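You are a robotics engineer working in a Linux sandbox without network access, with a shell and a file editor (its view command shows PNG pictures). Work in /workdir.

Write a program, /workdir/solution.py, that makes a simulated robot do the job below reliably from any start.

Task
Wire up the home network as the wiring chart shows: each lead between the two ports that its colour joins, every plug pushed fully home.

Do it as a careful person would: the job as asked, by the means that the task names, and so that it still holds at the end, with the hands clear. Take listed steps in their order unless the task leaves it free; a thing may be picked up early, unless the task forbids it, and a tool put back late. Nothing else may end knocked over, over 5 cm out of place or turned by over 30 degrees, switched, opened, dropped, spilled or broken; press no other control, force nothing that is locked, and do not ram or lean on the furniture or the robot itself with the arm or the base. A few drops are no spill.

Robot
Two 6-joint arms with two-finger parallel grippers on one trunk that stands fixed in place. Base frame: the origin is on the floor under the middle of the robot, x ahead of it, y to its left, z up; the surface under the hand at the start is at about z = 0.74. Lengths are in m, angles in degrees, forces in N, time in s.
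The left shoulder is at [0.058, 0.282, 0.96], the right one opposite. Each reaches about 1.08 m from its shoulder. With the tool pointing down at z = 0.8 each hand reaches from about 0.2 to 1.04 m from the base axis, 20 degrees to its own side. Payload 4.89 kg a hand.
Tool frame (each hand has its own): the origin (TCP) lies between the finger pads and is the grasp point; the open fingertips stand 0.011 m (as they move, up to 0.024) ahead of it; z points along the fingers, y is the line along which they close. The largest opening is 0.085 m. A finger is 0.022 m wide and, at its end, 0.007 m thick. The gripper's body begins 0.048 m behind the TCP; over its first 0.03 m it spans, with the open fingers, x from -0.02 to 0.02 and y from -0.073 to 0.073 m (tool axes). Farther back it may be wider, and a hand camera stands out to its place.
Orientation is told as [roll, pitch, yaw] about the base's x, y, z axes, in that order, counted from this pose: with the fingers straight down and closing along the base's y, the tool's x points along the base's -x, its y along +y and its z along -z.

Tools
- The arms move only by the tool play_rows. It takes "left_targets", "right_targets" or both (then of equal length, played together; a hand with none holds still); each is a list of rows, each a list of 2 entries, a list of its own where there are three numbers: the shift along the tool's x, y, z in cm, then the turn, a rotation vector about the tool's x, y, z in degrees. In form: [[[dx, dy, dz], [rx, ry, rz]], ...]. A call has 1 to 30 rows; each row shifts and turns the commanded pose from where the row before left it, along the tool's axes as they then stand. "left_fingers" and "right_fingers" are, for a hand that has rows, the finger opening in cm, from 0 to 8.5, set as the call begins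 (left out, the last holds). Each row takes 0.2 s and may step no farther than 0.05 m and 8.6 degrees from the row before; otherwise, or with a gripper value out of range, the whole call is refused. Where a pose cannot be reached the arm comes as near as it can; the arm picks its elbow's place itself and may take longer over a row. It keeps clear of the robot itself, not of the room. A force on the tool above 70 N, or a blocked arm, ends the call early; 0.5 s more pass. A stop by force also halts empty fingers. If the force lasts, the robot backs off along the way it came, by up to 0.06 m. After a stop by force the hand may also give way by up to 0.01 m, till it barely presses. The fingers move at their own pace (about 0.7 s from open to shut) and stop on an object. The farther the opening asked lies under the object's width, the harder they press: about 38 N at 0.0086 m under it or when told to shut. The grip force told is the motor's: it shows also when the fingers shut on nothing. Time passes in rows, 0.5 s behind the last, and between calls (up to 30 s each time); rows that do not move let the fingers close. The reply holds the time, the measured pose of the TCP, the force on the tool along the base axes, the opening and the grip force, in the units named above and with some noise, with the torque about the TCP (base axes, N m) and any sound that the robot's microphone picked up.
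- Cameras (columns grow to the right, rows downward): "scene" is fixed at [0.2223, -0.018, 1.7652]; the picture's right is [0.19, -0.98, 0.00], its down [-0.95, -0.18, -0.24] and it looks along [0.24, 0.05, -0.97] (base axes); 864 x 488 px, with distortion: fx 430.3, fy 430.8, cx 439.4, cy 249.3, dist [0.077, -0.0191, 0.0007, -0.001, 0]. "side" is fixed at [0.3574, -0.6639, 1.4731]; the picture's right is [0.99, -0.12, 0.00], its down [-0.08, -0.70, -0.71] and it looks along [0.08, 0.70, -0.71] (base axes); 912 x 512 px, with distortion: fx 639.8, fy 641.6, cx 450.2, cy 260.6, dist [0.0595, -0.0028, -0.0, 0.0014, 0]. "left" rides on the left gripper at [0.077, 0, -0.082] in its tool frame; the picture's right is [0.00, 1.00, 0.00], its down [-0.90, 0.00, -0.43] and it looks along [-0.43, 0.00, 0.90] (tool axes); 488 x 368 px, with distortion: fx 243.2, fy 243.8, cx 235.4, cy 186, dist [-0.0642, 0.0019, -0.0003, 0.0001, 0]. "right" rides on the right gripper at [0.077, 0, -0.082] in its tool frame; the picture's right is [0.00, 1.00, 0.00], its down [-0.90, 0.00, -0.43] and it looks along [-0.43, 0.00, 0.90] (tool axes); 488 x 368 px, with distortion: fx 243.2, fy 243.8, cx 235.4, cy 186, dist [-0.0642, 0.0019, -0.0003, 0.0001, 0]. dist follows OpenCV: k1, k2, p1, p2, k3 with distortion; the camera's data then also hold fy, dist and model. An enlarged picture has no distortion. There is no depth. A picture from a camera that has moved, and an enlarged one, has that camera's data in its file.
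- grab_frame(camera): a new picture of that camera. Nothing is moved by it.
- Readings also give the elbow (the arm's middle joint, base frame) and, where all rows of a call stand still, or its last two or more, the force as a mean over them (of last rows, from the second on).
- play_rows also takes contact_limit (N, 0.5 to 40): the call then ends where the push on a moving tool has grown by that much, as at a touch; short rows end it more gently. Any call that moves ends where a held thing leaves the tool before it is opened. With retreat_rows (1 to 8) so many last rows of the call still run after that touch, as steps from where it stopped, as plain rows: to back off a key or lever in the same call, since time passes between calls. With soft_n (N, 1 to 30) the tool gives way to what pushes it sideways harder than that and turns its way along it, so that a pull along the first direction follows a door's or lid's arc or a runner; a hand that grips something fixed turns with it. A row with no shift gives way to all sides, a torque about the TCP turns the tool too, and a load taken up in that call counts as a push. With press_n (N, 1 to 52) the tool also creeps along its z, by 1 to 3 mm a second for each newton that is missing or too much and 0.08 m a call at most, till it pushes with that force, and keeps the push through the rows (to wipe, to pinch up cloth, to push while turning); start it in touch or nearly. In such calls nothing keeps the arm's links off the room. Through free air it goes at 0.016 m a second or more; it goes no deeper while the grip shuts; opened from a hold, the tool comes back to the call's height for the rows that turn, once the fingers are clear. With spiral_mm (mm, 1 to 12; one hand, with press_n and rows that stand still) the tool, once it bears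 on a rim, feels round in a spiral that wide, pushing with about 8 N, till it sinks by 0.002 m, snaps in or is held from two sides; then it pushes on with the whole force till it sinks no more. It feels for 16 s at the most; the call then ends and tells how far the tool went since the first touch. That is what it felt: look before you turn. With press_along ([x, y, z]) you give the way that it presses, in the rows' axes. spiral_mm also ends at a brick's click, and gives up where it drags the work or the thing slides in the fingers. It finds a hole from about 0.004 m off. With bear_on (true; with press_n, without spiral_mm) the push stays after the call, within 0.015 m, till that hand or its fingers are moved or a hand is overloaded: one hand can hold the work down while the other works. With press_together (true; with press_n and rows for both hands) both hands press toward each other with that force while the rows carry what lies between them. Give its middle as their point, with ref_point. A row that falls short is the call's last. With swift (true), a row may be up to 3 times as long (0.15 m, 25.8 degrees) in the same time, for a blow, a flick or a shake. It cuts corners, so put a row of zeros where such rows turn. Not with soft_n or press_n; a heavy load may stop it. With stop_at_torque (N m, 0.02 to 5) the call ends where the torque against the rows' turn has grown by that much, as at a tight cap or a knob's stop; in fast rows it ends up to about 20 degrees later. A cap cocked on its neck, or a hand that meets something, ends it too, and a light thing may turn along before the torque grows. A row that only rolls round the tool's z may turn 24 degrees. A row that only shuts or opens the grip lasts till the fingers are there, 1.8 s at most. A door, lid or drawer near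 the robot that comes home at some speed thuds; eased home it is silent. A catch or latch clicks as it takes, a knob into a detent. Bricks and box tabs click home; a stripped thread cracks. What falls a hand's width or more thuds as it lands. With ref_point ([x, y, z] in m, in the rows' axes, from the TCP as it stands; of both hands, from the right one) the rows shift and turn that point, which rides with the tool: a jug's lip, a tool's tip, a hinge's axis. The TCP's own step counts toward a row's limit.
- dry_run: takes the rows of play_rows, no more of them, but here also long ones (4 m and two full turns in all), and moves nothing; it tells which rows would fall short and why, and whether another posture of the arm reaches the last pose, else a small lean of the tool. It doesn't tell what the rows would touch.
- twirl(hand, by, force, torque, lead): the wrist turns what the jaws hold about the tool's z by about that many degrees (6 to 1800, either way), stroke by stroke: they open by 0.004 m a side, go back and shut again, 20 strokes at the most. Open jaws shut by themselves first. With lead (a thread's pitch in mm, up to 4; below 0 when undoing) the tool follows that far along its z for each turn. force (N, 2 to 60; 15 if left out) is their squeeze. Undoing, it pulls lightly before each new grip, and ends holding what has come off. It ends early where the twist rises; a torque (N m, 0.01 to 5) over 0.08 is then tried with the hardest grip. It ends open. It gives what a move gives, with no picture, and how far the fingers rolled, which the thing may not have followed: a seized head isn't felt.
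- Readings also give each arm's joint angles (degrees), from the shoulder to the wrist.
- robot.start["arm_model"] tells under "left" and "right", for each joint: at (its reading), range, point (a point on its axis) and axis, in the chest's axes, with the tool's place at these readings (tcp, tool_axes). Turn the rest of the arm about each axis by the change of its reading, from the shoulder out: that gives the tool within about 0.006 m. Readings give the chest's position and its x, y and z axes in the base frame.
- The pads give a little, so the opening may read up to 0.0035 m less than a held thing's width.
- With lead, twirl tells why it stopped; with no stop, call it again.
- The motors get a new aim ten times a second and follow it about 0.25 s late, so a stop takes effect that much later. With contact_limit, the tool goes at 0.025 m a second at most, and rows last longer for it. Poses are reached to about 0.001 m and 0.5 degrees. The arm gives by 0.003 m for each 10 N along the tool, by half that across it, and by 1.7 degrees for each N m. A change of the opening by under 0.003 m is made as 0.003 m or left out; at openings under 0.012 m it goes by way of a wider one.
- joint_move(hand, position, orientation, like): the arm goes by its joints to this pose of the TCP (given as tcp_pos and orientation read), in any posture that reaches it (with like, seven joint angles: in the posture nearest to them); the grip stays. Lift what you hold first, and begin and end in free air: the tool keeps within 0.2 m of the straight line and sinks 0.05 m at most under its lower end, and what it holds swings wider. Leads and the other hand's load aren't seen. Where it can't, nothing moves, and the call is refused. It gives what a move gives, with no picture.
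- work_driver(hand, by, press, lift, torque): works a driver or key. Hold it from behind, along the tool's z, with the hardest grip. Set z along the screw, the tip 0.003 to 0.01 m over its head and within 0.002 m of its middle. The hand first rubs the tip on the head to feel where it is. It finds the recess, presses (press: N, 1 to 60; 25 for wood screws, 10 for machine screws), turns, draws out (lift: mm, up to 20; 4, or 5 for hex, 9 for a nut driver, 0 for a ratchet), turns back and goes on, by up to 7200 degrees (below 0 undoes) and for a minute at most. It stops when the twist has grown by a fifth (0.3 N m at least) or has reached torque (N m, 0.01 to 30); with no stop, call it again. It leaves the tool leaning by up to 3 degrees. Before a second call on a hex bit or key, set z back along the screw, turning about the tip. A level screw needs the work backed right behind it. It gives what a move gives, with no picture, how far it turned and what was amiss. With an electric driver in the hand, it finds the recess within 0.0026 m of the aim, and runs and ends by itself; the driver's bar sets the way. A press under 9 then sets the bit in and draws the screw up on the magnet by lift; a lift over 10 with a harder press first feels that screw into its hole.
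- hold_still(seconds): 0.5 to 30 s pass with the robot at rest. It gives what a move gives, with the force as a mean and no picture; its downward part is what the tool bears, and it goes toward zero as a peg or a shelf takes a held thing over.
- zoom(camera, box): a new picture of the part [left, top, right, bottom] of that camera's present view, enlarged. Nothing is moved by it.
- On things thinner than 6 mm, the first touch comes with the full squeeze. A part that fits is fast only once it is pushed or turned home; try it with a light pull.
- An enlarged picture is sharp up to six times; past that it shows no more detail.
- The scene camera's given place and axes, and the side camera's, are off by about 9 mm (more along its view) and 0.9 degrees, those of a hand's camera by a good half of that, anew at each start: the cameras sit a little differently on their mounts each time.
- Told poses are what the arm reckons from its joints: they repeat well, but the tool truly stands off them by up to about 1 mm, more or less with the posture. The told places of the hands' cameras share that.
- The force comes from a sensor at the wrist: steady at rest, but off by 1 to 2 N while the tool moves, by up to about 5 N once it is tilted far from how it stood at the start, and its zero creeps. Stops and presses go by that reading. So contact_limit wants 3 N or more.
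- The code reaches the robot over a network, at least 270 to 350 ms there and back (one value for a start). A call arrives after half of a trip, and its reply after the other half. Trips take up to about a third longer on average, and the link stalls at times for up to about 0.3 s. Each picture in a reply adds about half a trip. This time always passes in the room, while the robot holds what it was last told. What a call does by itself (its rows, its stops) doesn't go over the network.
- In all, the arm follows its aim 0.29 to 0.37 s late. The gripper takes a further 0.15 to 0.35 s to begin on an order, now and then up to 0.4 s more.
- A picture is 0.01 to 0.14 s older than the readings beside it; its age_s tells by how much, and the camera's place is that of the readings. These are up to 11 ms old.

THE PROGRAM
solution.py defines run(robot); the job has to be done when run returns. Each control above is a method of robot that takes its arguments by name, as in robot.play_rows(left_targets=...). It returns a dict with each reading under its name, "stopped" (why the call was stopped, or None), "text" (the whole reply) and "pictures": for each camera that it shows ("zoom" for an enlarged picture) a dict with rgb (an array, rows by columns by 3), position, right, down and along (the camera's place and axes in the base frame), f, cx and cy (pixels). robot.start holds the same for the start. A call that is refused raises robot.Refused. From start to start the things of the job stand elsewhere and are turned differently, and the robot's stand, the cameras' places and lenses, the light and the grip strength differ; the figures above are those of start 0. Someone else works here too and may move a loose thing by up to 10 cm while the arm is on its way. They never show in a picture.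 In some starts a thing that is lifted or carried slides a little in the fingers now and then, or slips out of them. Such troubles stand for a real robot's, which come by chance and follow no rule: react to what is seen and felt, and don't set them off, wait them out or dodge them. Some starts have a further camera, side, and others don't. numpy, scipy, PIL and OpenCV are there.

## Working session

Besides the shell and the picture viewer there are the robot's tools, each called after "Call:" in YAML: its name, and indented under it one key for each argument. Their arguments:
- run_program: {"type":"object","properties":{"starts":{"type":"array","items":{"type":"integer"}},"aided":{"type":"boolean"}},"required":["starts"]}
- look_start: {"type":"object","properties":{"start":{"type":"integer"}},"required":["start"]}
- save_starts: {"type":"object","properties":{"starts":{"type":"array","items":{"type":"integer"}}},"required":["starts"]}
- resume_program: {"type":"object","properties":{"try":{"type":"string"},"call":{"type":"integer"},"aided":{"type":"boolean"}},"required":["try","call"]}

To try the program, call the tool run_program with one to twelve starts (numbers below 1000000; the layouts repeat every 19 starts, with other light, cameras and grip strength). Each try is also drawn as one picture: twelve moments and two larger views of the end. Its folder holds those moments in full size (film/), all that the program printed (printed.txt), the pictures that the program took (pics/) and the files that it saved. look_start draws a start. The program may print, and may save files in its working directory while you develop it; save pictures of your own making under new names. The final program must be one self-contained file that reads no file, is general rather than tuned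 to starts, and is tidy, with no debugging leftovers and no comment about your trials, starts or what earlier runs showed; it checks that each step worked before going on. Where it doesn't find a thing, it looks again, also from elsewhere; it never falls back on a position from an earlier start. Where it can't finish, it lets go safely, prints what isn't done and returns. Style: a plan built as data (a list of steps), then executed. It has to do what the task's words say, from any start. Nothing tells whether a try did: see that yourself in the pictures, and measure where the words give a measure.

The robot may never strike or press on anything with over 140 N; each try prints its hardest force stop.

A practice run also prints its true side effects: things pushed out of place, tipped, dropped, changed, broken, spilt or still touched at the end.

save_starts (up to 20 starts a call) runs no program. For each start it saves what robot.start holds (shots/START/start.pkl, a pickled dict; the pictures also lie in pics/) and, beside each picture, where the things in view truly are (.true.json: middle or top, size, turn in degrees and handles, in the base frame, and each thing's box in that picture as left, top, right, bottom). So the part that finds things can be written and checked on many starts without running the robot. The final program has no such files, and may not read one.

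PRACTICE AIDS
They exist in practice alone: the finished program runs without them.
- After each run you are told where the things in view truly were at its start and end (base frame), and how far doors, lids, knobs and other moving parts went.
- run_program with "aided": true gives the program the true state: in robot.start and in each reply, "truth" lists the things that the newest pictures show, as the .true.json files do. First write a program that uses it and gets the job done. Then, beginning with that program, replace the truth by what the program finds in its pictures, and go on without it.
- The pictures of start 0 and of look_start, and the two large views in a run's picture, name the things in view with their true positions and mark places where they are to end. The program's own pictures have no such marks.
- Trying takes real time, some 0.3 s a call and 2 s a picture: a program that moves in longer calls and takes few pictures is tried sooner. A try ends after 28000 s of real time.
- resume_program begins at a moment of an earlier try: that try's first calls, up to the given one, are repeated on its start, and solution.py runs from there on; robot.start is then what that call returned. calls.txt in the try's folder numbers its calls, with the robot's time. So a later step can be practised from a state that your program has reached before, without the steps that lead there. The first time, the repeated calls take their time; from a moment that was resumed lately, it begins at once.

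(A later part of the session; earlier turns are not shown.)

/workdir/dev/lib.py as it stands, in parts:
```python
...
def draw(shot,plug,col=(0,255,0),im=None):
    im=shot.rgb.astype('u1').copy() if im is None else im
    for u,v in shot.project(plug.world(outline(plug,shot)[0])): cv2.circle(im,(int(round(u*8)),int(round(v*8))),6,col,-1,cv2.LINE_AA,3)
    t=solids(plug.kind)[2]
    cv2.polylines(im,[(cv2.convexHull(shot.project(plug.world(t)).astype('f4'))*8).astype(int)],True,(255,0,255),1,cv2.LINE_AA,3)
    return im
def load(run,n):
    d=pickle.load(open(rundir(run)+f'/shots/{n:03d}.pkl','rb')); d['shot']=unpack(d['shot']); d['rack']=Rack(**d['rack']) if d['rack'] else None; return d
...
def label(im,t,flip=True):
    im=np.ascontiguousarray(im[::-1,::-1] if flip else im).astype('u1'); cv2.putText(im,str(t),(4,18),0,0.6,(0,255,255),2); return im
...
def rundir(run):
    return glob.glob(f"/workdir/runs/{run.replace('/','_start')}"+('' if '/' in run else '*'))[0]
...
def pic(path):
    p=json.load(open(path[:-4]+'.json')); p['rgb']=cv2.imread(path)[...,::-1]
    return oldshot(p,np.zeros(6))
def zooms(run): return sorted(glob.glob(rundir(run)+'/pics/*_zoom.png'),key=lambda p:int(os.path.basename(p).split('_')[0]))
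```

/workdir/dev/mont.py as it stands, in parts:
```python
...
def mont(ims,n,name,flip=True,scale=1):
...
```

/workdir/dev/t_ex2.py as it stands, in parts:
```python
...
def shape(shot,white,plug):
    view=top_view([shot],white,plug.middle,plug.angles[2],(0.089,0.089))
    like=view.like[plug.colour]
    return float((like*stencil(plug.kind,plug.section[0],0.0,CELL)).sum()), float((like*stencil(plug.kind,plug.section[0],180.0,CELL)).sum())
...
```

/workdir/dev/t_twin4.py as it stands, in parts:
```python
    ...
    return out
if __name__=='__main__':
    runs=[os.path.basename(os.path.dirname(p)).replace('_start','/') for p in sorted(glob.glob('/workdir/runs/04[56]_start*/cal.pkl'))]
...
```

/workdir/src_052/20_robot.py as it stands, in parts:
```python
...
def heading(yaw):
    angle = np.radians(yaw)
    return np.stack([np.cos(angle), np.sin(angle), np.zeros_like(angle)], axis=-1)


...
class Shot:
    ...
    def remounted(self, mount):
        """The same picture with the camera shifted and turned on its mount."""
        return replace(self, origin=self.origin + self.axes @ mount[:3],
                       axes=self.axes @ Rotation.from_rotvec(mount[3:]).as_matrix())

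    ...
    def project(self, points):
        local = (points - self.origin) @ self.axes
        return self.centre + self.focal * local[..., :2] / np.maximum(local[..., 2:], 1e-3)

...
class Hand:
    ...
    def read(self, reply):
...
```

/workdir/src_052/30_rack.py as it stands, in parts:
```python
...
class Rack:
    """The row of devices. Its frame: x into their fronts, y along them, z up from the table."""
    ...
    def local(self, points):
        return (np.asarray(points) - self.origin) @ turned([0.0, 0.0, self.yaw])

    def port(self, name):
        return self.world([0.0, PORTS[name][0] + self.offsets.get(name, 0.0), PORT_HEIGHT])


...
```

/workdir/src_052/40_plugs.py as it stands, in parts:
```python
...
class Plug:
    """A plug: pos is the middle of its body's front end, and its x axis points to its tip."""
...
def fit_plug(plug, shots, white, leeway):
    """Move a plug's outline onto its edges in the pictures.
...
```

Call:
run_program:
  starts: [99,100,101,103,105,107,110,113,121,123,134,169]

```text
start 99: the program ran to its end; ended at 1114 s after 459 calls; force stops 0; side effects: none; picture: runs/052_start99/film.png
truly, at the start (base frame, m): black lead middle [0.397, 0.149, 0.742]; black plug middle [0.425, 0.288, 0.746], turned -19.0 degrees; black plug middle [0.462, 0.275, 0.746], turned -19.0 degrees; red lead middle [0.374, -0.025, 0.744]; red plug middle [0.338, -0.161, 0.746], turned 174.0 degrees; red plug middle [0.377, -0.166, 0.746], turned 174.0 degrees; white lead middle [0.328, 0.163, 0.742]; white plug middle [0.339, 0.304, 0.745], turned -13.0 degrees; white plug middle [0.378, 0.296, 0.746], turned -13.0 degrees; blue lead middle [0.523, -0.143, 0.742]; blue plug middle [0.431, -0.252, 0.746],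 turned 148.0 degrees; blue plug middle [0.464, -0.273, 0.746], turned 148.0 degrees; yellow lead middle [0.538, 0.049, 0.742]; yellow plug middle [0.502, 0.178, 0.746], turned 23.0 degrees; yellow plug middle [0.538, 0.194, 0.746], turned 23.0 degrees; wiring chart middle [0.839, 0.015, 0.948], turned -90.0 degrees
truly, at the end (base frame, m): black lead middle [0.492, 0.164, 0.768]; black plug middle [0.595, 0.15, 0.786], turned -90.0 degrees; black plug middle [0.595, 0.277, 0.786], turned -89.0 degrees; red lead middle [0.466, 0.04, 0.761]; red plug middle [0.595, 0.105, 0.786], turned -90.0 degrees; red plug middle [0.595, -0.015, 0.786], turned -90.0 degrees; white lead middle [0.511, -0.084, 0.776]; white plug middle [0.594, 0.06, 0.786], turned -89.0 degrees; white plug middle [0.595, -0.22, 0.786], turned -90.0 degrees; blue lead middle [0.502, 0.088, 0.763]; blue plug middle [0.596, 0.233, 0.786], turned -90.0 degrees; blue plug middle [0.596, -0.058, 0.786], turned -90.0 degrees; yellow lead middle [0.533, -0.142, 0.768]; yellow plug middle [0.596, -0.262, 0.786], turned 90.0 degrees; yellow plug middle [0.596, -0.102, 0.786], turned -89.0 degrees
All five leads are wired as the chart shows.

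start 100: the program ran to its end; ended at 1198 s after 476 calls; force stops 0; side effects: none; picture: runs/052_start100/film.png
truly, at the start (base frame, m): black lead middle [0.509, 0.088, 0.744]; black plug middle [0.414, 0.193, 0.746], turned 33.0 degrees; black plug middle [0.448, 0.216, 0.746], turned 33.0 degrees; red lead middle [0.233, -0.155, 0.727]; red plug middle [0.288, -0.283, 0.746], turned -148.0 degrees; red plug middle [0.322, -0.261, 0.746], turned -147.0 degrees; white lead middle [0.441, 0.149, 0.743]; white plug middle [0.347, 0.255, 0.745], turned 32.0 degrees; white plug middle [0.381, 0.276, 0.746], turned 32.0 degrees; blue lead middle [0.457, -0.044, 0.742]; blue plug middle [0.406, -0.179, 0.746], turned 167.0 degrees; blue plug middle [0.446, -0.186, 0.746], turned 167.0 degrees; yellow lead middle [0.562, 0.045, 0.744]; yellow plug middle [0.509, 0.175, 0.746], turned 17.0 degrees; yellow plug middle [0.548, 0.187, 0.746], turned 17.0 degrees; wiring chart middle [0.843, 0.016, 0.948], turned -91.0 degrees
truly, at the end (base frame, m): black lead middle [0.522, 0.151, 0.76]; black plug middle [0.595, 0.15, 0.786], turned -90.0 degrees; black plug middle [0.595, 0.277, 0.786], turned -89.0 degrees; red lead middle [0.465, 0.041, 0.766]; red plug middle [0.595, 0.105, 0.786], turned -90.0 degrees; red plug middle [0.595, -0.015, 0.786], turned -90.0 degrees; white lead middle [0.524, -0.046, 0.777]; white plug middle [0.594, 0.061, 0.786], turned -92.0 degrees; white plug middle [0.594, -0.22, 0.785], turned -91.0 degrees; blue lead middle [0.525, 0.063, 0.77]; blue plug middle [0.596, 0.233, 0.786], turned -89.0 degrees; blue plug middle [0.596, -0.058, 0.786], turned -91.0 degrees; yellow lead middle [0.521, -0.188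, 0.763]; yellow plug middle [0.596, -0.102, 0.786], turned -89.0 degrees; yellow plug middle [0.596, -0.262, 0.786], turned -90.0 degrees
All five leads are wired as the chart shows.

start 101: the program ran to its end; ended at 1244 s after 506 calls; force stops 0; side effects: none; picture: runs/052_start101/film.png
truly, at the start (base frame, m): black lead middle [0.453, 0.135, 0.742]; black plug middle [0.448, 0.276, 0.746], turned -6.0 degrees; black plug middle [0.487, 0.272, 0.746], turned -6.0 degrees; red lead middle [0.318, -0.142, 0.742]; red plug middle [0.361, -0.276, 0.746], turned -154.0 degrees; red plug middle [0.397, -0.259, 0.746], turned -154.0 degrees; white lead middle [0.348, 0.108, 0.742]; white plug middle [0.339, 0.248, 0.745], turned -5.0 degrees; white plug middle [0.379, 0.246, 0.746], turned -5.0 degrees; blue lead middle [0.552, -0.003, 0.742]; blue plug middle [0.533, -0.146, 0.746], turned 179.0 degrees; blue plug middle [0.573, -0.143, 0.746], turned -180.0 degrees; yellow lead middle [0.58, 0.173, 0.743]; yellow plug middle [0.556, 0.313, 0.746], turned 1.0 degrees; yellow plug middle [0.596, 0.316, 0.746], turned 3.0 degrees; folded red t-shirt middle [0.494, 0.511, 0.792], turned -90.0 degrees
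truly, at the end (base frame, m): black lead middle [0.517, 0.215, 0.762]; black plug middle [0.645, 0.15, 0.786], turned -90.0 degrees; black plug middle [0.645, 0.277, 0.786], turned -90.0 degrees; red lead middle [0.516, 0.041, 0.765]; red plug middle [0.645, 0.105, 0.786], turned -90.0 degrees; red plug middle [0.645, -0.015, 0.786], turned -90.0 degrees; white lead middle [0.568, -0.091, 0.768]; white plug middle [0.644, 0.059, 0.786], turned -89.0 degrees; white plug middle [0.645, -0.22, 0.786], turned -90.0 degrees; blue lead middle [0.556, 0.111, 0.769]; blue plug middle [0.646, -0.058, 0.786], turned -91.0 degrees; blue plug middle [0.646, 0.233, 0.786], turned -90.0 degrees; yellow lead middle [0.537, -0.159, 0.765]; yellow plug middle [0.646, -0.102, 0.786], turned -89.0 degrees; yellow plug middle [0.646, -0.262, 0.786], turned -90.0 degrees
All five leads are wired as the chart shows.

start 103: the program ran to its end; ended at 1465 s after 599 calls; force stops 0; side effects: none; picture: runs/052_start103/film.png
truly, at the start (base frame, m): black lead middle [0.521, 0.223, 0.743]; black plug middle [0.477, 0.358, 0.746], turned 10.0 degrees; black plug middle [0.517, 0.365, 0.746], turned 10.0 degrees; red lead middle [0.475, 0.051, 0.743]; red plug middle [0.413, -0.076, 0.746], turned 162.0 degrees; red plug middle [0.452, -0.088, 0.746], turned 163.0 degrees; white lead middle [0.362, 0.211, 0.742]; white plug middle [0.396, 0.348, 0.745], turned -22.0 degrees; white plug middle [0.433, 0.334, 0.746], turned -22.0 degrees; blue lead middle [0.607, 0.067, 0.742]; blue plug middle [0.543, -0.055, 0.746], turned 152.0 degrees; blue plug middle [0.578, -0.075, 0.746], turned 152.0 degrees; yellow lead middle [0.621, 0.24, 0.744]; yellow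 plug middle [0.582, 0.372, 0.746], turned 18.0 degrees; yellow plug middle [0.62, 0.384, 0.746], turned 18.0 degrees; folded red t-shirt middle [0.494, 0.611, 0.792], turned -90.0 degrees
truly, at the end (base frame, m): black lead middle [0.526, 0.291, 0.761]; black plug middle [0.645, 0.25, 0.786], turned -91.0 degrees; black plug middle [0.645, 0.377, 0.786], turned -89.0 degrees; red lead middle [0.527, 0.173, 0.764]; red plug middle [0.645, 0.205, 0.786], turned -90.0 degrees; red plug middle [0.645, 0.085, 0.786], turned -91.0 degrees; white lead middle [0.56, 0.015, 0.774]; white plug middle [0.644, 0.159, 0.786], turned -89.0 degrees; white plug middle [0.645, -0.12, 0.786], turned -90.0 degrees; blue lead middle [0.588, 0.21, 0.771]; blue plug middle [0.646, 0.333, 0.786], turned -90.0 degrees; blue plug middle [0.646, 0.042, 0.786], turned -91.0 degrees; yellow lead middle [0.571, -0.028, 0.77]; yellow plug middle [0.646, -0.002, 0.786], turned -89.0 degrees; yellow plug middle [0.646, -0.162, 0.786], turned -90.0 degrees
connect blue, router WAN: the fingers came down on something
All five leads are wired as the chart shows.

start 105: the program ran to its end; ended at 1422 s after 574 calls; force stops 0; side effects: none; picture: runs/052_start105/film.png
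truly, at the start (base frame, m): black lead middle [0.494, 0.186, 0.744]; black plug middle [0.449, 0.318, 0.746], turned 12.0 degrees; black plug middle [0.487, 0.328, 0.746], turned 10.0 degrees; red lead middle [0.35, -0.012, 0.742]; red plug middle [0.38, -0.15, 0.746], turned -160.0 degrees; red plug middle [0.418, -0.136, 0.746], turned -160.0 degrees; white lead middle [0.431, 0.224, 0.742]; white plug middle [0.345, 0.338, 0.745], turned 31.0 degrees; white plug middle [0.377, 0.351, 0.746], turned 27.0 degrees; blue lead middle [0.608, -0.015, 0.742]; blue plug middle [0.577, -0.16, 0.746], turned 178.0 degrees; blue plug middle [0.617, -0.152, 0.746], turned 169.0 degrees; yellow lead middle [0.603, 0.12, 0.744]; yellow plug middle [0.589, 0.26, 0.746], turned -4.0 degrees; yellow plug middle [0.629, 0.263, 0.746], turned -1.0 degrees; folded red t-shirt middle [0.494, 0.561, 0.792], turned -90.0 degrees
truly, at the end (base frame, m): black lead middle [0.554, 0.212, 0.762]; black plug middle [0.645, 0.2, 0.786], turned -90.0 degrees; black plug middle [0.645, 0.327, 0.786], turned -89.0 degrees; red lead middle [0.516, 0.091, 0.765]; red plug middle [0.645, 0.155, 0.786], turned -90.0 degrees; red plug middle [0.645, 0.035, 0.786], turned -90.0 degrees; white lead middle [0.568, -0.039, 0.769]; white plug middle [0.644, 0.11, 0.786], turned -89.0 degrees; white plug middle [0.645, -0.17, 0.786], turned -90.0 degrees; blue lead middle [0.551, 0.137, 0.765]; blue plug middle [0.646, 0.283, 0.786], turned -90.0 degrees; blue plug middle [0.646, -0.007, 0.786], turned -91.0 degrees; yellow lead middle [0.541, -0.113, 0.762]; yellow plug middle [0.646, -0.052, 0.786], turned -90.0 degrees; yellow plug middle [0.647, -0.212, 0.786], turned -90.0 degrees
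All five leads are wired as the chart shows.

start 107: the program ran to its end; ended at 2046 s after 973 calls; force stops 0; side effects: none; picture: runs/052_start107/film.png
truly, at the start (base frame, m): black lead middle [0.426, 0.162, 0.743]; black plug middle [0.427, 0.304, 0.746], turned -9.0 degrees; black plug middle [0.466, 0.297, 0.746], turned -11.0 degrees; red lead middle [0.304, -0.021, 0.742]; red plug middle [0.277, -0.16, 0.746], turned 177.0 degrees; red plug middle [0.317, -0.162, 0.746], turned 177.0 degrees; white lead middle [0.268, 0.11, 0.742]; white plug middle [0.323, 0.24, 0.745], turned -31.0 degrees; white plug middle [0.357, 0.22, 0.746], turned -31.0 degrees; blue lead middle [0.478, -0.03, 0.743]; blue plug middle [0.539, -0.159, 0.746], turned -148.0 degrees; blue plug middle [0.572, -0.138, 0.746], turned -145.0 degrees; yellow lead middle [0.56, 0.22, 0.742]; yellow plug middle [0.527, 0.355, 0.746], turned 15.0 degrees; yellow plug middle [0.566, 0.365, 0.746], turned 15.0 degrees; wiring chart middle [0.841, 0.072, 0.948], turned -89.0 degrees
truly, at the end (base frame, m): black lead middle [0.499, 0.218, 0.759]; black plug middle [0.595, 0.2, 0.786], turned -90.0 degrees; black plug middle [0.594, 0.327, 0.785], turned -90.0 degrees; red lead middle [0.466, 0.092, 0.764]; red plug middle [0.595, 0.155, 0.786], turned -90.0 degrees; red plug middle [0.595, 0.035, 0.786], turned -90.0 degrees; white lead middle [0.521, -0.038, 0.769]; white plug middle [0.594, 0.11, 0.786], turned -88.0 degrees; white plug middle [0.594, -0.17, 0.785], turned -90.0 degrees; blue lead middle [0.517, 0.14, 0.772]; blue plug middle [0.596, -0.007, 0.786], turned -91.0 degrees; blue plug middle [0.596, 0.283, 0.786], turned -90.0 degrees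; yellow lead middle [0.487, -0.105, 0.769]; yellow plug middle [0.596, -0.052, 0.786], turned -90.0 degrees; yellow plug middle [0.597, -0.212, 0.786], turned -90.0 degrees
connect black, modem POWER: the plug does not go home
connect black, modem POWER: the plug does not go home
connect black, modem POWER: the plug does not go home
connect black, modem POWER: the plug does not go home
connect black, modem POWER: the plug does not go home
All five leads are wired as the chart shows.

start 110: the program ran to its end; ended at 2218 s after 965 calls; force stops 0; side effects: none; picture: runs/052_start110/film.png
truly, at the start (base frame, m): black lead middle [0.586, 0.134, 0.742]; black plug middle [0.581, 0.275, 0.746], turned -6.0 degrees; black plug middle [0.621, 0.271, 0.746], turned -6.0 degrees; red lead middle [0.369, 0.016, 0.742]; red plug middle [0.384, -0.125, 0.746], turned -166.0 degrees; red plug middle [0.423, -0.114, 0.746], turned -166.0 degrees; white lead middle [0.392, 0.174, 0.744]; white plug middle [0.409, 0.314, 0.745], turned -14.0 degrees; white plug middle [0.447, 0.304, 0.746], turned -13.0 degrees; blue lead middle [0.638, 0.023, 0.742]; blue plug middle [0.617, -0.119, 0.746], turned 180.0 degrees; blue plug middle [0.657, -0.119, 0.746], turned 180.0 degrees; yellow lead middle [0.606, 0.224, 0.744]; yellow plug middle [0.573, 0.362, 0.746], turned 2.0 degrees; yellow plug middle [0.613, 0.364, 0.746], turned 2.0 degrees; spacer middle [0.448, -0.291, 0.746], turned 90.0 degrees
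truly, at the end (base frame, m): black lead middle [0.559, 0.254, 0.761]; black plug middle [0.695, 0.327, 0.785], turned -90.0 degrees; black plug middle [0.695, 0.2, 0.786], turned -90.0 degrees; red lead middle [0.566, 0.092, 0.765]; red plug middle [0.695, 0.155, 0.786], turned -90.0 degrees; red plug middle [0.695, 0.035, 0.786], turned -91.0 degrees; white lead middle [0.612, -0.038, 0.778]; white plug middle [0.694, 0.11, 0.786], turned -89.0 degrees; white plug middle [0.695, -0.17, 0.786], turned -91.0 degrees; blue lead middle [0.606, 0.136, 0.767]; blue plug middle [0.696, 0.283, 0.786], turned -88.0 degrees; blue plug middle [0.696, -0.008, 0.786], turned -91.0 degrees; yellow lead middle [0.594, -0.1, 0.765]; yellow plug middle [0.696, -0.212, 0.786], turned 90.0 degrees; yellow plug middle [0.696, -0.052, 0.786], turned -90.0 degrees
connect black, modem POWER: the plug does not go home
connect black, modem POWER: the plug does not go home
connect black, modem POWER: the plug does not go home
All five leads are wired as the chart shows.

start 113: the program ran to its end; ended at 1686 s after 673 calls; force stops 1, the hardest at 70 N; side effects: none; picture: runs/052_start113/film.png
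truly, at the start (base frame, m): black lead middle [0.468, 0.174, 0.744]; black plug middle [0.376, 0.282, 0.746], turned 32.0 degrees; black plug middle [0.41, 0.303, 0.746], turned 32.0 degrees; red lead middle [0.234, -0.029, 0.742]; red plug middle [0.259, -0.167, 0.746], turned -162.0 degrees; red plug middle [0.298, -0.156, 0.746], turned -160.0 degrees; white lead middle [0.286, 0.107, 0.742]; white plug middle [0.291, 0.248, 0.745], turned -11.0 degrees; white plug middle [0.33, 0.24, 0.746], turned -11.0 degrees; blue lead middle [0.474, 0.026, 0.742]; blue plug middle [0.442, -0.114, 0.746], turned 175.0 degrees; blue plug middle [0.482, -0.118, 0.746], turned 175.0 degrees; yellow lead middle [0.53, 0.124, 0.745]; yellow plug middle [0.499, 0.252, 0.746], turned 23.0 degrees; yellow plug middle [0.535, 0.269, 0.746], turned 24.0 degrees; wiring chart middle [0.791, 0.071, 0.948], turned -89.0 degrees
truly, at the end (base frame, m): black lead middle [0.423, 0.249, 0.76]; black plug middle [0.545, 0.2, 0.786], turned -90.0 degrees; black plug middle [0.545, 0.327, 0.786], turned -90.0 degrees; red lead middle [0.416, 0.092, 0.765]; red plug middle [0.545, 0.155, 0.786], turned -90.0 degrees; red plug middle [0.545, 0.035, 0.786], turned -90.0 degrees; white lead middle [0.465, -0.039, 0.776]; white plug middle [0.544, 0.11, 0.786], turned -88.0 degrees; white plug middle [0.545, -0.17, 0.786], turned -90.0 degrees; blue lead middle [0.45, 0.137, 0.766]; blue plug middle [0.546, 0.283, 0.786], turned -90.0 degrees; blue plug middle [0.546, -0.008, 0.786], turned -91.0 degrees; yellow lead middle [0.457, -0.141, 0.767]; yellow plug middle [0.546, -0.052, 0.786], turned -89.0 degrees; yellow plug middle [0.546, -0.212, 0.786], turned -90.0 degrees
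All five leads are wired as the chart shows.

start 121: the program ran to its end; ended at 1172 s after 478 calls; force stops 0; side effects: none; picture: runs/052_start121/film.png
truly, at the start (base frame, m): black lead middle [0.417, 0.106, 0.743]; black plug middle [0.434, 0.245, 0.746], turned -10.0 degrees; black plug middle [0.473, 0.236, 0.746], turned -11.0 degrees; red lead middle [0.315, -0.107, 0.742]; red plug middle [0.326, -0.248, 0.746], turned -167.0 degrees; red plug middle [0.365, -0.239, 0.746], turned -167.0 degrees; white lead middle [0.442, 0.073, 0.744]; white plug middle [0.349, 0.186, 0.745], turned 23.0 degrees; white plug middle [0.399, 0.203, 0.746], turned 39.0 degrees; blue lead middle [0.513, -0.153, 0.742]; blue plug middle [0.41, -0.254, 0.746], turned 143.0 degrees; blue plug middle [0.443, -0.277, 0.746], turned 143.0 degrees; yellow lead middle [0.577, 0.053, 0.742]; yellow plug middle [0.542, 0.189, 0.746], turned 5.0 degrees; yellow plug middle [0.582, 0.198, 0.746], turned 5.0 degrees; wiring chart middle [0.841, 0.014, 0.948], turned -90.0 degrees
truly, at the end (base frame, m): black lead middle [0.557, 0.121, 0.771]; black plug middle [0.595, 0.15, 0.786], turned -89.0 degrees; black plug middle [0.595, 0.277, 0.786], turned -89.0 degrees; red lead middle [0.466, 0.039, 0.766]; red plug middle [0.595, 0.105, 0.786], turned -90.0 degrees; red plug middle [0.595, -0.015, 0.786], turned -90.0 degrees; white lead middle [0.549, -0.06, 0.78]; white plug middle [0.594, 0.059, 0.786], turned -89.0 degrees; white plug middle [0.595, -0.219, 0.786], turned -92.0 degrees; blue lead middle [0.508, 0.074, 0.754]; blue plug middle [0.596, 0.233, 0.786], turned -90.0 degrees; blue plug middle [0.596, -0.058, 0.786], turned -90.0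 degrees; yellow lead middle [0.515, -0.15, 0.768]; yellow plug middle [0.596, -0.102, 0.786], turned -90.0 degrees; yellow plug middle [0.596, -0.262, 0.786], turned -90.0 degrees
All five leads are wired as the chart shows.

start 123: the program ran to its end; ended at 2176 s after 879 calls; force stops 0; side effects: none; picture: runs/052_start123/film.png
truly, at the start (base frame, m): black lead middle [0.499, 0.079, 0.742]; black plug middle [0.418, 0.195, 0.746], turned 27.0 degrees; black plug middle [0.454, 0.213, 0.746], turned 27.0 degrees; red lead middle [0.468, -0.078, 0.743]; red plug middle [0.444, -0.217, 0.746], turned 178.0 degrees; red plug middle [0.484, -0.219, 0.746], turned 179.0 degrees; white lead middle [0.374, -0.009, 0.742]; white plug middle [0.297, 0.11, 0.745], turned 25.0 degrees; white plug middle [0.333, 0.127, 0.746], turned 25.0 degrees; blue lead middle [0.445, -0.161, 0.767]; blue plug middle [0.461, -0.293, 0.746], turned -165.0 degrees; blue plug middle [0.5, -0.283, 0.746], turned -166.0 degrees; yellow lead middle [0.596, 0.089, 0.788]; yellow plug middle [0.531, 0.192, 0.746], turned 23.0 degrees; yellow plug middle [0.568, 0.207, 0.746], turned 23.0 degrees; wiring chart middle [0.834, -0.037, 0.948], turned -90.0 degrees
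truly, at the end (base frame, m): black lead middle [0.474, 0.148, 0.761]; black plug middle [0.595, 0.1, 0.786], turned -90.0 degrees; black plug middle [0.595, 0.227, 0.786], turned -89.0 degrees; red lead middle [0.467, -0.004, 0.761]; red plug middle [0.595, 0.055, 0.786], turned -90.0 degrees; red plug middle [0.595, -0.065, 0.786], turned -90.0 degrees; white lead middle [0.526, -0.143, 0.767]; white plug middle [0.594, 0.01, 0.786], turned -88.0 degrees; white plug middle [0.595, -0.27, 0.786], turned -90.0 degrees; blue lead middle [0.481, 0.036, 0.78]; blue plug middle [0.596, -0.108, 0.786], turned -90.0 degrees; blue plug middle [0.596, 0.183, 0.786], turned -89.0 degrees; yellow lead middle [0.588, -0.208, 0.78]; yellow plug middle [0.596, -0.152, 0.786], turned -90.0 degrees; yellow plug middle [0.597, -0.312, 0.786], turned -90.0 degrees
connect blue, router WAN: the fingers came down on something
connect blue, router WAN: the plug is not in yet
All five leads are wired as the chart shows.

start 134: the program ran to its end; ended at 1605 s after 631 calls; force stops 0; side effects: none; picture: runs/052_start134/film.png
truly, at the start (base frame, m): black lead middle [0.48, 0.158, 0.743]; black plug middle [0.463, 0.298, 0.746], turned 4.0 degrees; black plug middle [0.504, 0.297, 0.746], turned -2.0 degrees; red lead middle [0.312, -0.026, 0.742]; red plug middle [0.339, -0.165, 0.746], turned -161.0 degrees; red plug middle [0.377, -0.151, 0.746], turned -161.0 degrees; white lead middle [0.353, 0.173, 0.742]; white plug middle [0.382, 0.311, 0.745], turned -20.0 degrees; white plug middle [0.419, 0.298, 0.746], turned -20.0 degrees; blue lead middle [0.494, -0.092, 0.742]; blue plug middle [0.49, -0.235, 0.746], turned -173.0 degrees;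 blue plug middle [0.529, -0.23, 0.746], turned -173.0 degrees; yellow lead middle [0.53, 0.161, 0.744]; yellow plug middle [0.606, 0.284, 0.746], turned -37.0 degrees; yellow plug middle [0.639, 0.251, 0.746], turned -43.0 degrees; folded red t-shirt middle [0.494, 0.511, 0.792], turned -90.0 degrees
truly, at the end (base frame, m): black lead middle [0.603, 0.119, 0.776]; black plug middle [0.645, 0.149, 0.786], turned -88.0 degrees; black plug middle [0.645, 0.277, 0.786], turned 36.0 degrees; red lead middle [0.516, 0.042, 0.765]; red plug middle [0.645, 0.105, 0.786], turned -90.0 degrees; red plug middle [0.645, -0.015, 0.786], turned -90.0 degrees; white lead middle [0.563, -0.086, 0.774]; white plug middle [0.644, 0.059, 0.786], turned -89.0 degrees; white plug middle [0.645, -0.22, 0.786], turned -90.0 degrees; blue lead middle [0.552, 0.087, 0.763]; blue plug middle [0.646, 0.233, 0.786], turned -90.0 degrees; blue plug middle [0.646, -0.058, 0.786], turned -90.0 degrees; yellow lead middle [0.599, -0.101, 0.779]; yellow plug middle [0.646, -0.101, 0.786], turned -92.0 degrees; yellow plug middle [0.646, -0.262, 0.786], turned 89.0 degrees
All five leads are wired as the chart shows.

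start 169: the program ran to its end; ended at 3321 s after 1282 calls; force stops 0; side effects: none; picture: runs/052_start169/film.png
truly, at the start (base frame, m): black lead middle [0.477, 0.194, 0.744]; black plug middle [0.402, 0.313, 0.746], turned 21.0 degrees; black plug middle [0.44, 0.33, 0.746], turned 26.0 degrees; red lead middle [0.322, -0.034, 0.742]; red plug middle [0.3, -0.174, 0.746], turned 180.0 degrees; red plug middle [0.34, -0.175, 0.746], turned 180.0 degrees; white lead middle [0.252, 0.217, 0.739]; white plug middle [0.299, 0.35, 0.745], turned -28.0 degrees; white plug middle [0.334, 0.332, 0.746], turned -28.0 degrees; blue lead middle [0.561, 0.028, 0.742]; blue plug middle [0.513, -0.107, 0.746], turned 169.0 degrees; blue plug middle [0.552, -0.114, 0.746], turned 169.0 degrees; yellow lead middle [0.5, 0.228, 0.743]; yellow plug middle [0.555, 0.359, 0.746], turned -30.0 degrees; yellow plug middle [0.589, 0.339, 0.746], turned -31.0 degrees; folded red t-shirt middle [0.444, 0.561, 0.792], turned -90.0 degrees
truly, at the end (base frame, m): black lead middle [0.564, 0.175, 0.78]; black plug middle [0.594, 0.326, 0.786], turned -97.0 degrees; black plug middle [0.593, 0.201, 0.787], turned -91.0 degrees; red lead middle [0.572, 0.154, 0.794]; red plug middle [0.594, 0.155, 0.787], turned -89.0 degrees; red plug middle [0.595, 0.036, 0.786], turned -92.0 degrees; white lead middle [0.532, -0.039, 0.766]; white plug middle [0.594, 0.11, 0.786], turned -88.0 degrees; white plug middle [0.595, -0.17, 0.786], turned -90.0 degrees; blue lead middle [0.551, 0.122, 0.765]; blue plug middle [0.596, 0.283, 0.785], turned -89.0 degrees; blue plug middle [0.596, -0.008, 0.786], turned -89.0 degrees; yellow lead middle [0.553, -0.034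, 0.783]; yellow plug middle [0.596, -0.052, 0.786], turned -90.0 degrees; yellow plug middle [0.596, -0.211, 0.786], turned -92.0 degrees
connect yellow, router LAN 1: the fingers came down on something
connect black, modem POWER: the lead is caught
connect black, modem POWER: the plug has moved
connect black, modem POWER: the lead is caught
connect black, battery 12 V: no loose plug where one seemed to lie
connect black, battery 12 V: there is no way to draw the plug by its cable
connect black, battery 12 V: no loose plug where one seemed to lie
connect black, battery 12 V: there is no way to draw the plug by its cable
connect black, battery 12 V: no loose plug where one seemed to lie
connect black, battery 12 V: the plug has moved
connect black, battery 12 V: no loose plug where one seemed to lie
connect black, battery 12 V: there is no way to draw the plug by its cable
connect black, battery 12 V: no loose plug where one seemed to lie
connect black, battery 12 V: there is no way to draw the plug by its cable
connect black, battery 12 V: no loose plug where one seemed to lie
connect black, battery 12 V: the lead is caught
connect white, battery USB: no loose plug where one seemed to lie
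connect black, battery 12 V: there is no way to draw the plug by its cable
connect black, battery 12 V: there is no way to draw the plug by its cable
connect black, battery 12 V: the lead is caught
connect black, battery 12 V: there is no way to draw the plug by its cable
connect black, battery 12 V: there is no way to draw the plug by its cable
connect black, battery 12 V: the plug has moved
connect black, battery 12 V: no loose plug where one seemed to lie
connect black, battery 12 V: no loose plug where one seemed to lie
connect black, battery 12 V: no loose plug where one seemed to lie
connect black, battery 12 V: there is no way to draw the plug by its cable
connect black, battery 12 V: the plug is not in yet
connect black, battery 12 V: there is no way to draw the plug by its cable
All five leads are wired as the chart shows.
```

```bash
cd /workdir && cat dev/gaps.py; for s in 107 110 169 100; do echo == $s; python dev/gaps.py 052/$s 2>&1 | tail -32 | cut -c1-200; done; grep -v "play_rows$\|zoom$" runs/052_start113/calls.txt | head; head -3 runs/052_start113/calls.txt
```

```text
# python dev/gaps.py RUN : re-measure the last ten check pictures of each start of a hook-less run
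exec(open('/workdir/dev/lib.py').read())
import itertools
for d in sorted(glob.glob(f'/workdir/runs/{sys.argv[1]}_start*')):
    run=os.path.basename(d).replace('_start','/'); Z=zooms(run); num=lambda p:int(os.path.basename(p).split('_')[0])
    racks=[find_rack(pic(p).without_fingers()) for p in Z[:2]]
    if None in racks: print(run,'no rack'); continue
    rack=Rack((racks[0].origin+racks[1].origin)/2,(racks[0].yaw+racks[1].yaw)/2); cal={}
    for side,k in (('right',2),('left',11)):
        mount,r,n=calibrate([pic(p) for p in Z[k:k+8]],rack); w=np.median(pic(Z[k+8]).rgb.reshape(-1,3),axis=0); w/=w.mean()
        cal[side]=(mount,r,w); rack=r
    pickle.dump({s:(m,vars(r),w) for s,(m,r,w) in cal.items()},open(d+'/cal.pkl','wb'))
    out=[]
    for p,(_,colour,name) in zip(Z[-10:],CHECK_PLAN):
        side=json.load(open(p[:-4]+'.json')).get('camera'); fs=[]
        for s,(mount,r,w) in cal.items():
            home=Plug(colour,PORTS[name][1],r.port(name)-0.001*heading(r.yaw),np.array([0.,0.,r.yaw]))
            f=fit_plug(home,[pic(p).remounted(mount)],w,[0.004,0.001,0.0002,1.0,1.5,2.0]); fs.append((s,f,r))
        s,f,r=min(fs,key=lambda t:(t[0]!=side,abs(t[2].local(t[1].middle)[1]-PORTS[name][0]-t[2].offsets[name])-0.002*t[1].score))
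        out.append(f"{s[0]}{-1000*r.local(f.pos)[0]:+.2f}/{f.score:.1f}")
    print(run,' '.join(out),flush=True)
== 107
== 110
== 169
== 100
1 2.9 s play_rows
2 3.2 s zoom
3 6.6 s play_rows
```

View /workdir/runs/052_start169/film.png

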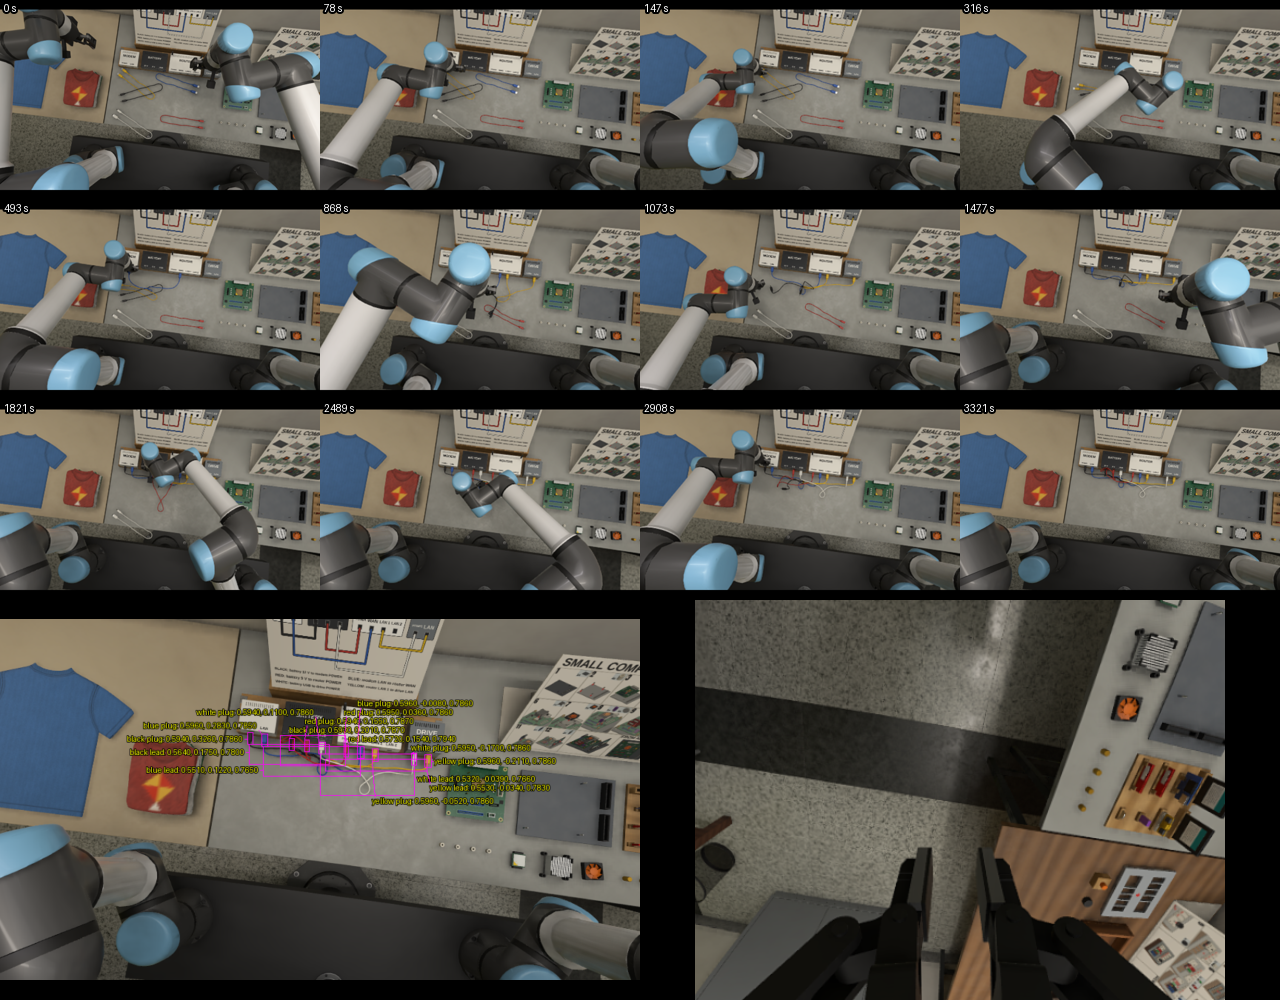

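```bash
cd /workdir && cat > dev/last.py <<'E'
# python dev/last.py RUN N : the last N zooms
exec(open('/workdir/dev/lib.py').read())
ims=[]
for run in sys.argv[2:]:
    for p in zooms(run)[-int(sys.argv[1]):][:int(os.environ.get('K',99))]:
        ims.append(label(np.clip(cv2.imread(p)[...,::-1]*1.4,0,255),run+':'+os.path.basename(p).split('_')[0]))
mont(ims,int(os.environ.get('C',4)),'/workdir/view/show.png',False,float(os.environ.get('X',0.75)))
E
python dev/last.py 16 052/169; python dev/gaps.py 052
```

```text
052/100 l-0.39/0.9 l-0.41/0.9 l-1.63/0.6 l-0.63/0.9 l-0.58/0.9 l-0.22/1.0 l-0.73/0.8 l-0.88/0.8 l-0.28/1.0 r-0.43/0.7
052/101 l-0.06/0.8 l-0.61/0.9 l-1.89/0.9 l-0.39/0.9 l-0.35/0.9 l-0.44/1.0 l-0.60/0.8 l-0.76/0.9 r-0.79/0.9 r-0.28/0.8
052/103 l-0.08/0.8 l-0.90/1.0 l-1.76/0.6 l-0.60/0.9 l-0.78/0.9 l-0.48/1.0 l-0.24/0.8 l-0.51/0.8 l-0.76/1.0 l-1.57/0.9
052/105 l-0.56/0.8 l-1.04/1.0 l-2.38/0.7 l-0.66/0.9 l-1.08/0.9 l-0.71/1.0 l-0.84/0.9 l-0.80/0.9 l-0.99/1.0 r-0.14/0.8
052/107 l-1.04/0.7 l-0.10/0.9 l-0.95/0.7 l-0.02/0.9 l-0.08/0.9 l-0.04/1.0 l-0.28/0.9 l-0.88/0.8 l+0.06/1.0 l-1.85/0.8
052/110 l+0.86/0.6 l+0.07/0.8 r-9.70/0.6 l-0.23/0.9 l-0.12/0.9 l-0.13/1.0 l-0.66/0.9 l-1.02/0.9 r-0.30/1.0 r-1.83/0.8
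052/113 l-0.18/0.6 l-0.69/0.9 l-1.91/0.7 l-0.03/0.9 l-0.71/0.9 l-0.05/1.0 l-0.51/0.9 l-0.31/0.9 l+0.15/1.0 l-1.12/0.9
052/121 l-0.08/0.8 l-0.62/1.0 l-1.72/0.8 l-0.17/0.9 l-0.23/0.9 l-0.32/1.0 l-0.40/1.0 l-0.50/0.9 l+0.04/1.0 r-1.48/0.7
052/123 l-0.17/0.8 l-0.46/1.0 l-1.90/0.8 l-0.33/0.9 l-0.17/0.9 l-0.38/1.0 l-0.56/0.8 l-0.87/0.8 r-0.21/1.0 r-0.94/0.7
052/134 l-0.48/0.8 r+1.59/1.0 l-2.05/0.7 l-0.86/0.8 l-0.87/0.9 l-0.61/1.0 l-0.90/0.9 r+2.29/0.7 r-0.34/1.0 r-0.32/0.8
052/169 l+0.22/0.8 r+1.00/0.0 r-4.02/0.5 l+0.14/0.7 l-0.32/0.9 l-0.18/1.0 l-0.03/0.8 l-0.31/0.9 l-0.43/1.0 r-5.63/0.4
052/99 l+0.15/0.7 l-0.69/0.9 l-2.38/0.6 l-0.21/0.8 l-0.57/0.9 l-0.29/1.0 l-0.63/0.9 l-0.55/0.9 l-0.26/1.0 r-0.60/0.8
```

View /workdir/view/show.png

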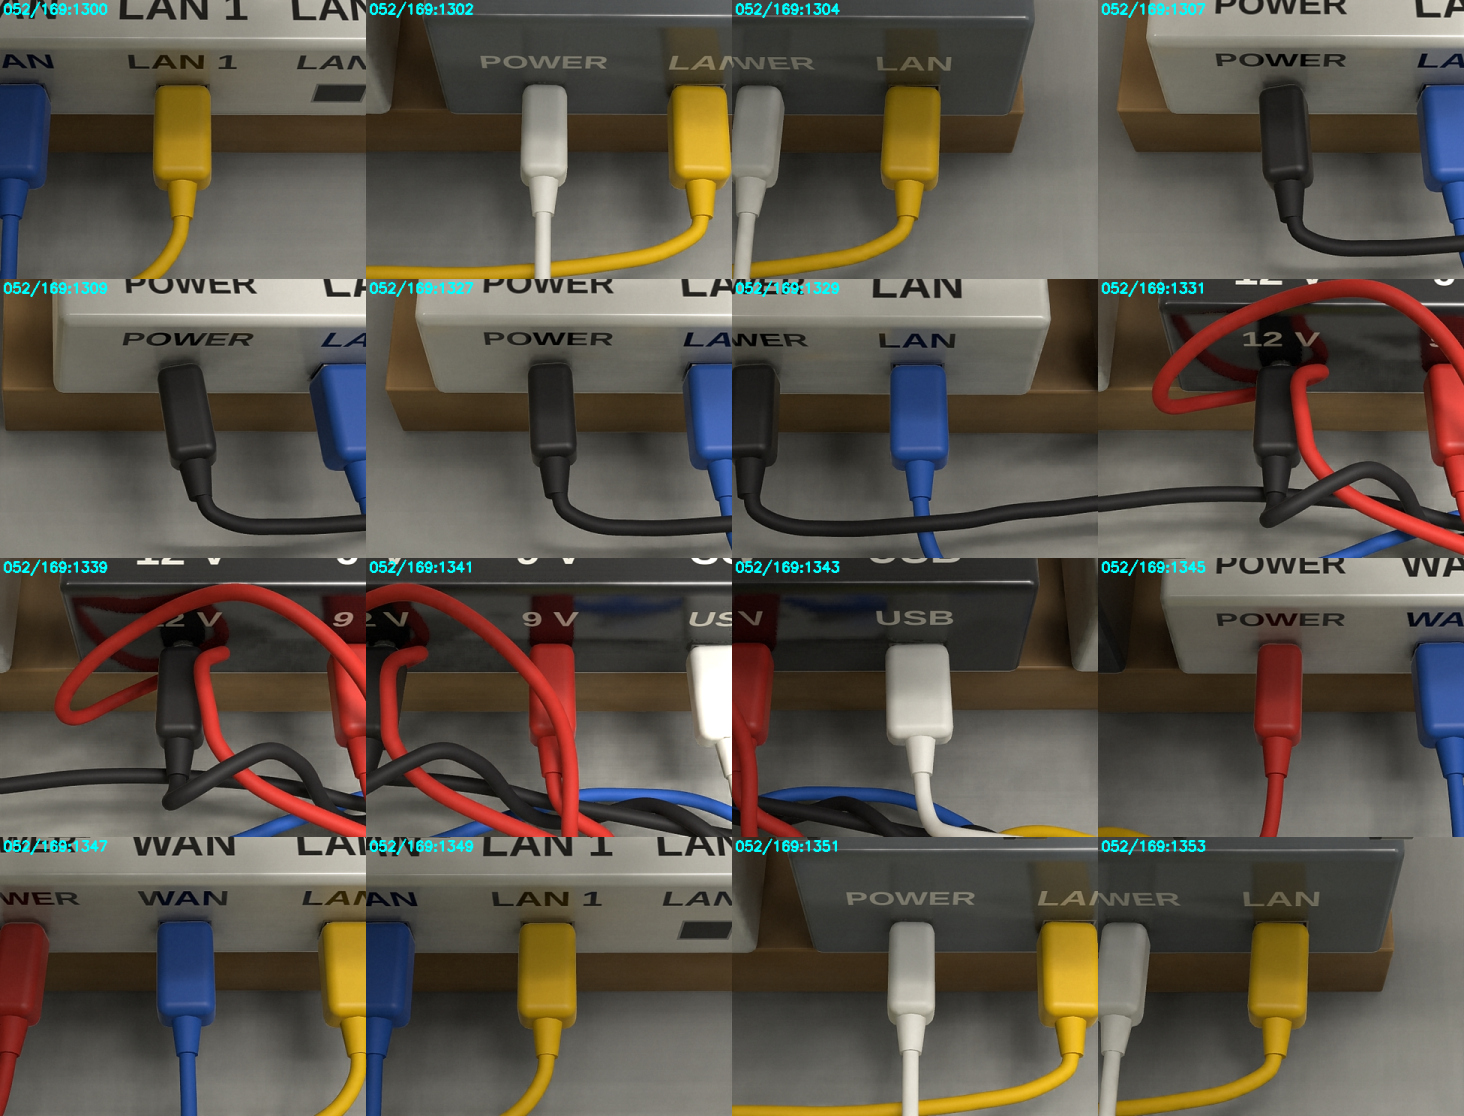

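```bash
cd /workdir && cat > dev/t_gap.py <<'E'
exec(open('/workdir/dev/lib.py').read())
def calib(run):
    return {s:(m,Rack(**r),w) for s,(m,r,w) in pickle.load(open(rundir(run)+'/cal.pkl','rb')).items()}
def checks(run,name):
    """zoom-4 pictures whose middle is at that port"""
    cal=calib(run); out=[]
    for p in zooms(run)[20:]:
        meta=json.load(open(p[:-4]+'.json'))
        if abs(meta['f']/243.2-4)>0.25: continue
        s=pic(p); r=cal['left'][1]
        px=s.project(r.port(name)-0.014*heading(r.yaw))
        if np.linalg.norm(px-np.array(s.rgb.shape[1::-1])/2)<70: out.append((p,s))
    return cal,out
if __name__=='__main__':
    ims=[]
    for run,name in [a.split(':') for a in sys.argv[1:]]:
        name={'b':'battery 12 V','m':'modem POWER'}[name]
        cal,cs=checks(run,name); p,s=cs[-1]; m,r,w=cal['left']; s=s.remounted(m)
        home=Plug('black','barrel',r.port(name)-0.001*heading(r.yaw),np.array([0.,0.,r.yaw]))
        f=fit_plug(home,[s],w,[0.004,0.001,0.0002,1.0,1.5,2.0])
        c=s.project(home.middle).astype(int); K=2.5
        big=replace(s,rgb=cv2.resize(np.clip(255*(s.rgb/255)**0.6,0,255),None,fx=K,fy=K,interpolation=cv2.INTER_CUBIC).clip(0,255),focal=s.focal*K,centre=(s.centre+0.5)*K-0.5)
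        im=draw(big,replace(home,pos=r.port(name)),(255,0,0)); im=draw(big,f,(0,255,0),im)
        c=(c*K).astype(int); ims.append(label(im[max(0,c[1]-330):c[1]+250,c[0]-130:c[0]+130],f"{run} {-1000*r.local(f.pos)[0]:.1f}"))
    mont(ims,6,'/workdir/view/show.png',False,1.0)
E
python dev/t_gap.py 052/99:b 052/101:b 052/107:b 052/169:b 052/110:m 052/107:m
```

```text
(no output)
```

View /workdir/view/show.png

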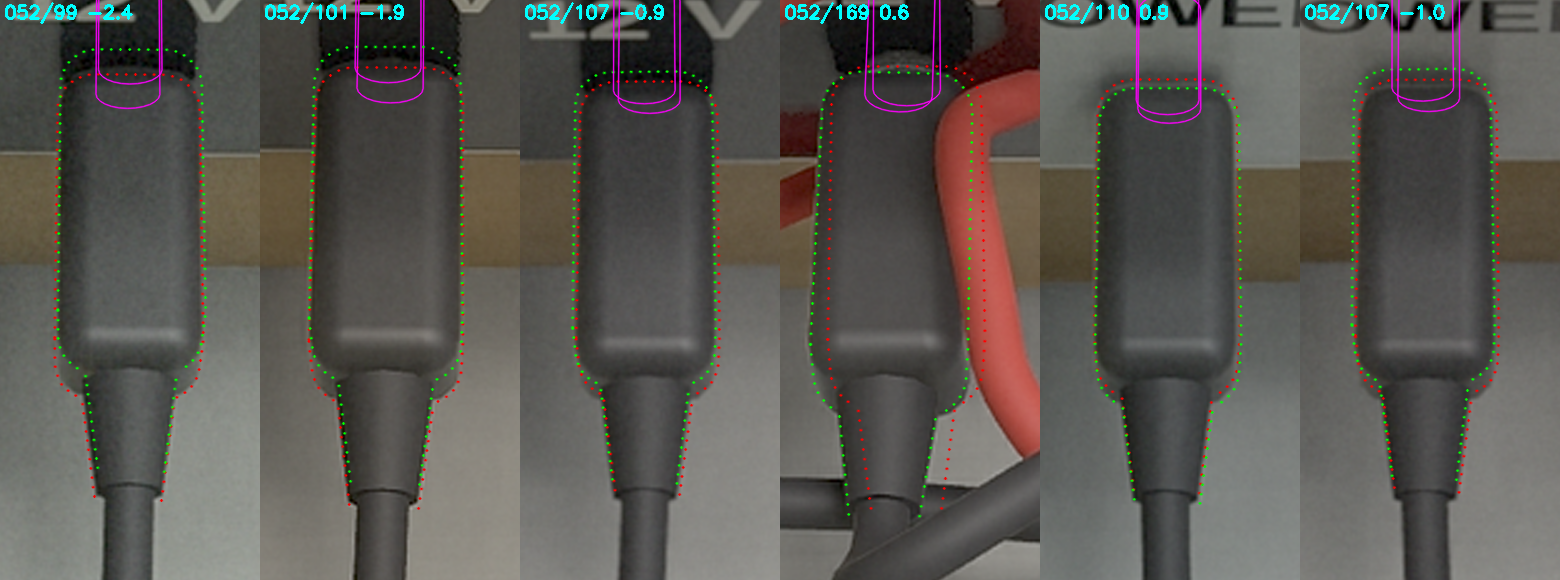

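```bash
cd /workdir && python dev/groups.py 052/169 | tr ';' '\n' | cut -d: -f1 | tr '\n' ' '; L=$(python dev/groups.py 052/169 | tr ';' '\n' | cut -d: -f1 | tr -d ' ' | sed -n '1p;6,22p' | paste -sd,); echo; echo $L; Y=0.42,-0.2 CELL=0.0016 C=4 python dev/groups.py 052/169 $L
```

```text
76  99  121  142  167  204  246  261  279  304  339  379  404  434  449  466  527  544  554  567  577  589  607  619  630  642  653  665  695  729  768  778  788  822  872  888  900  930  942  954  989  1004  1022  1044  1067  1077  1087  1101  1106  1129  1182  1205  1221  1231  1255 
76,204,246,261,279,304,339,379,404,434,449,466,527,544,554,567,577,589
```

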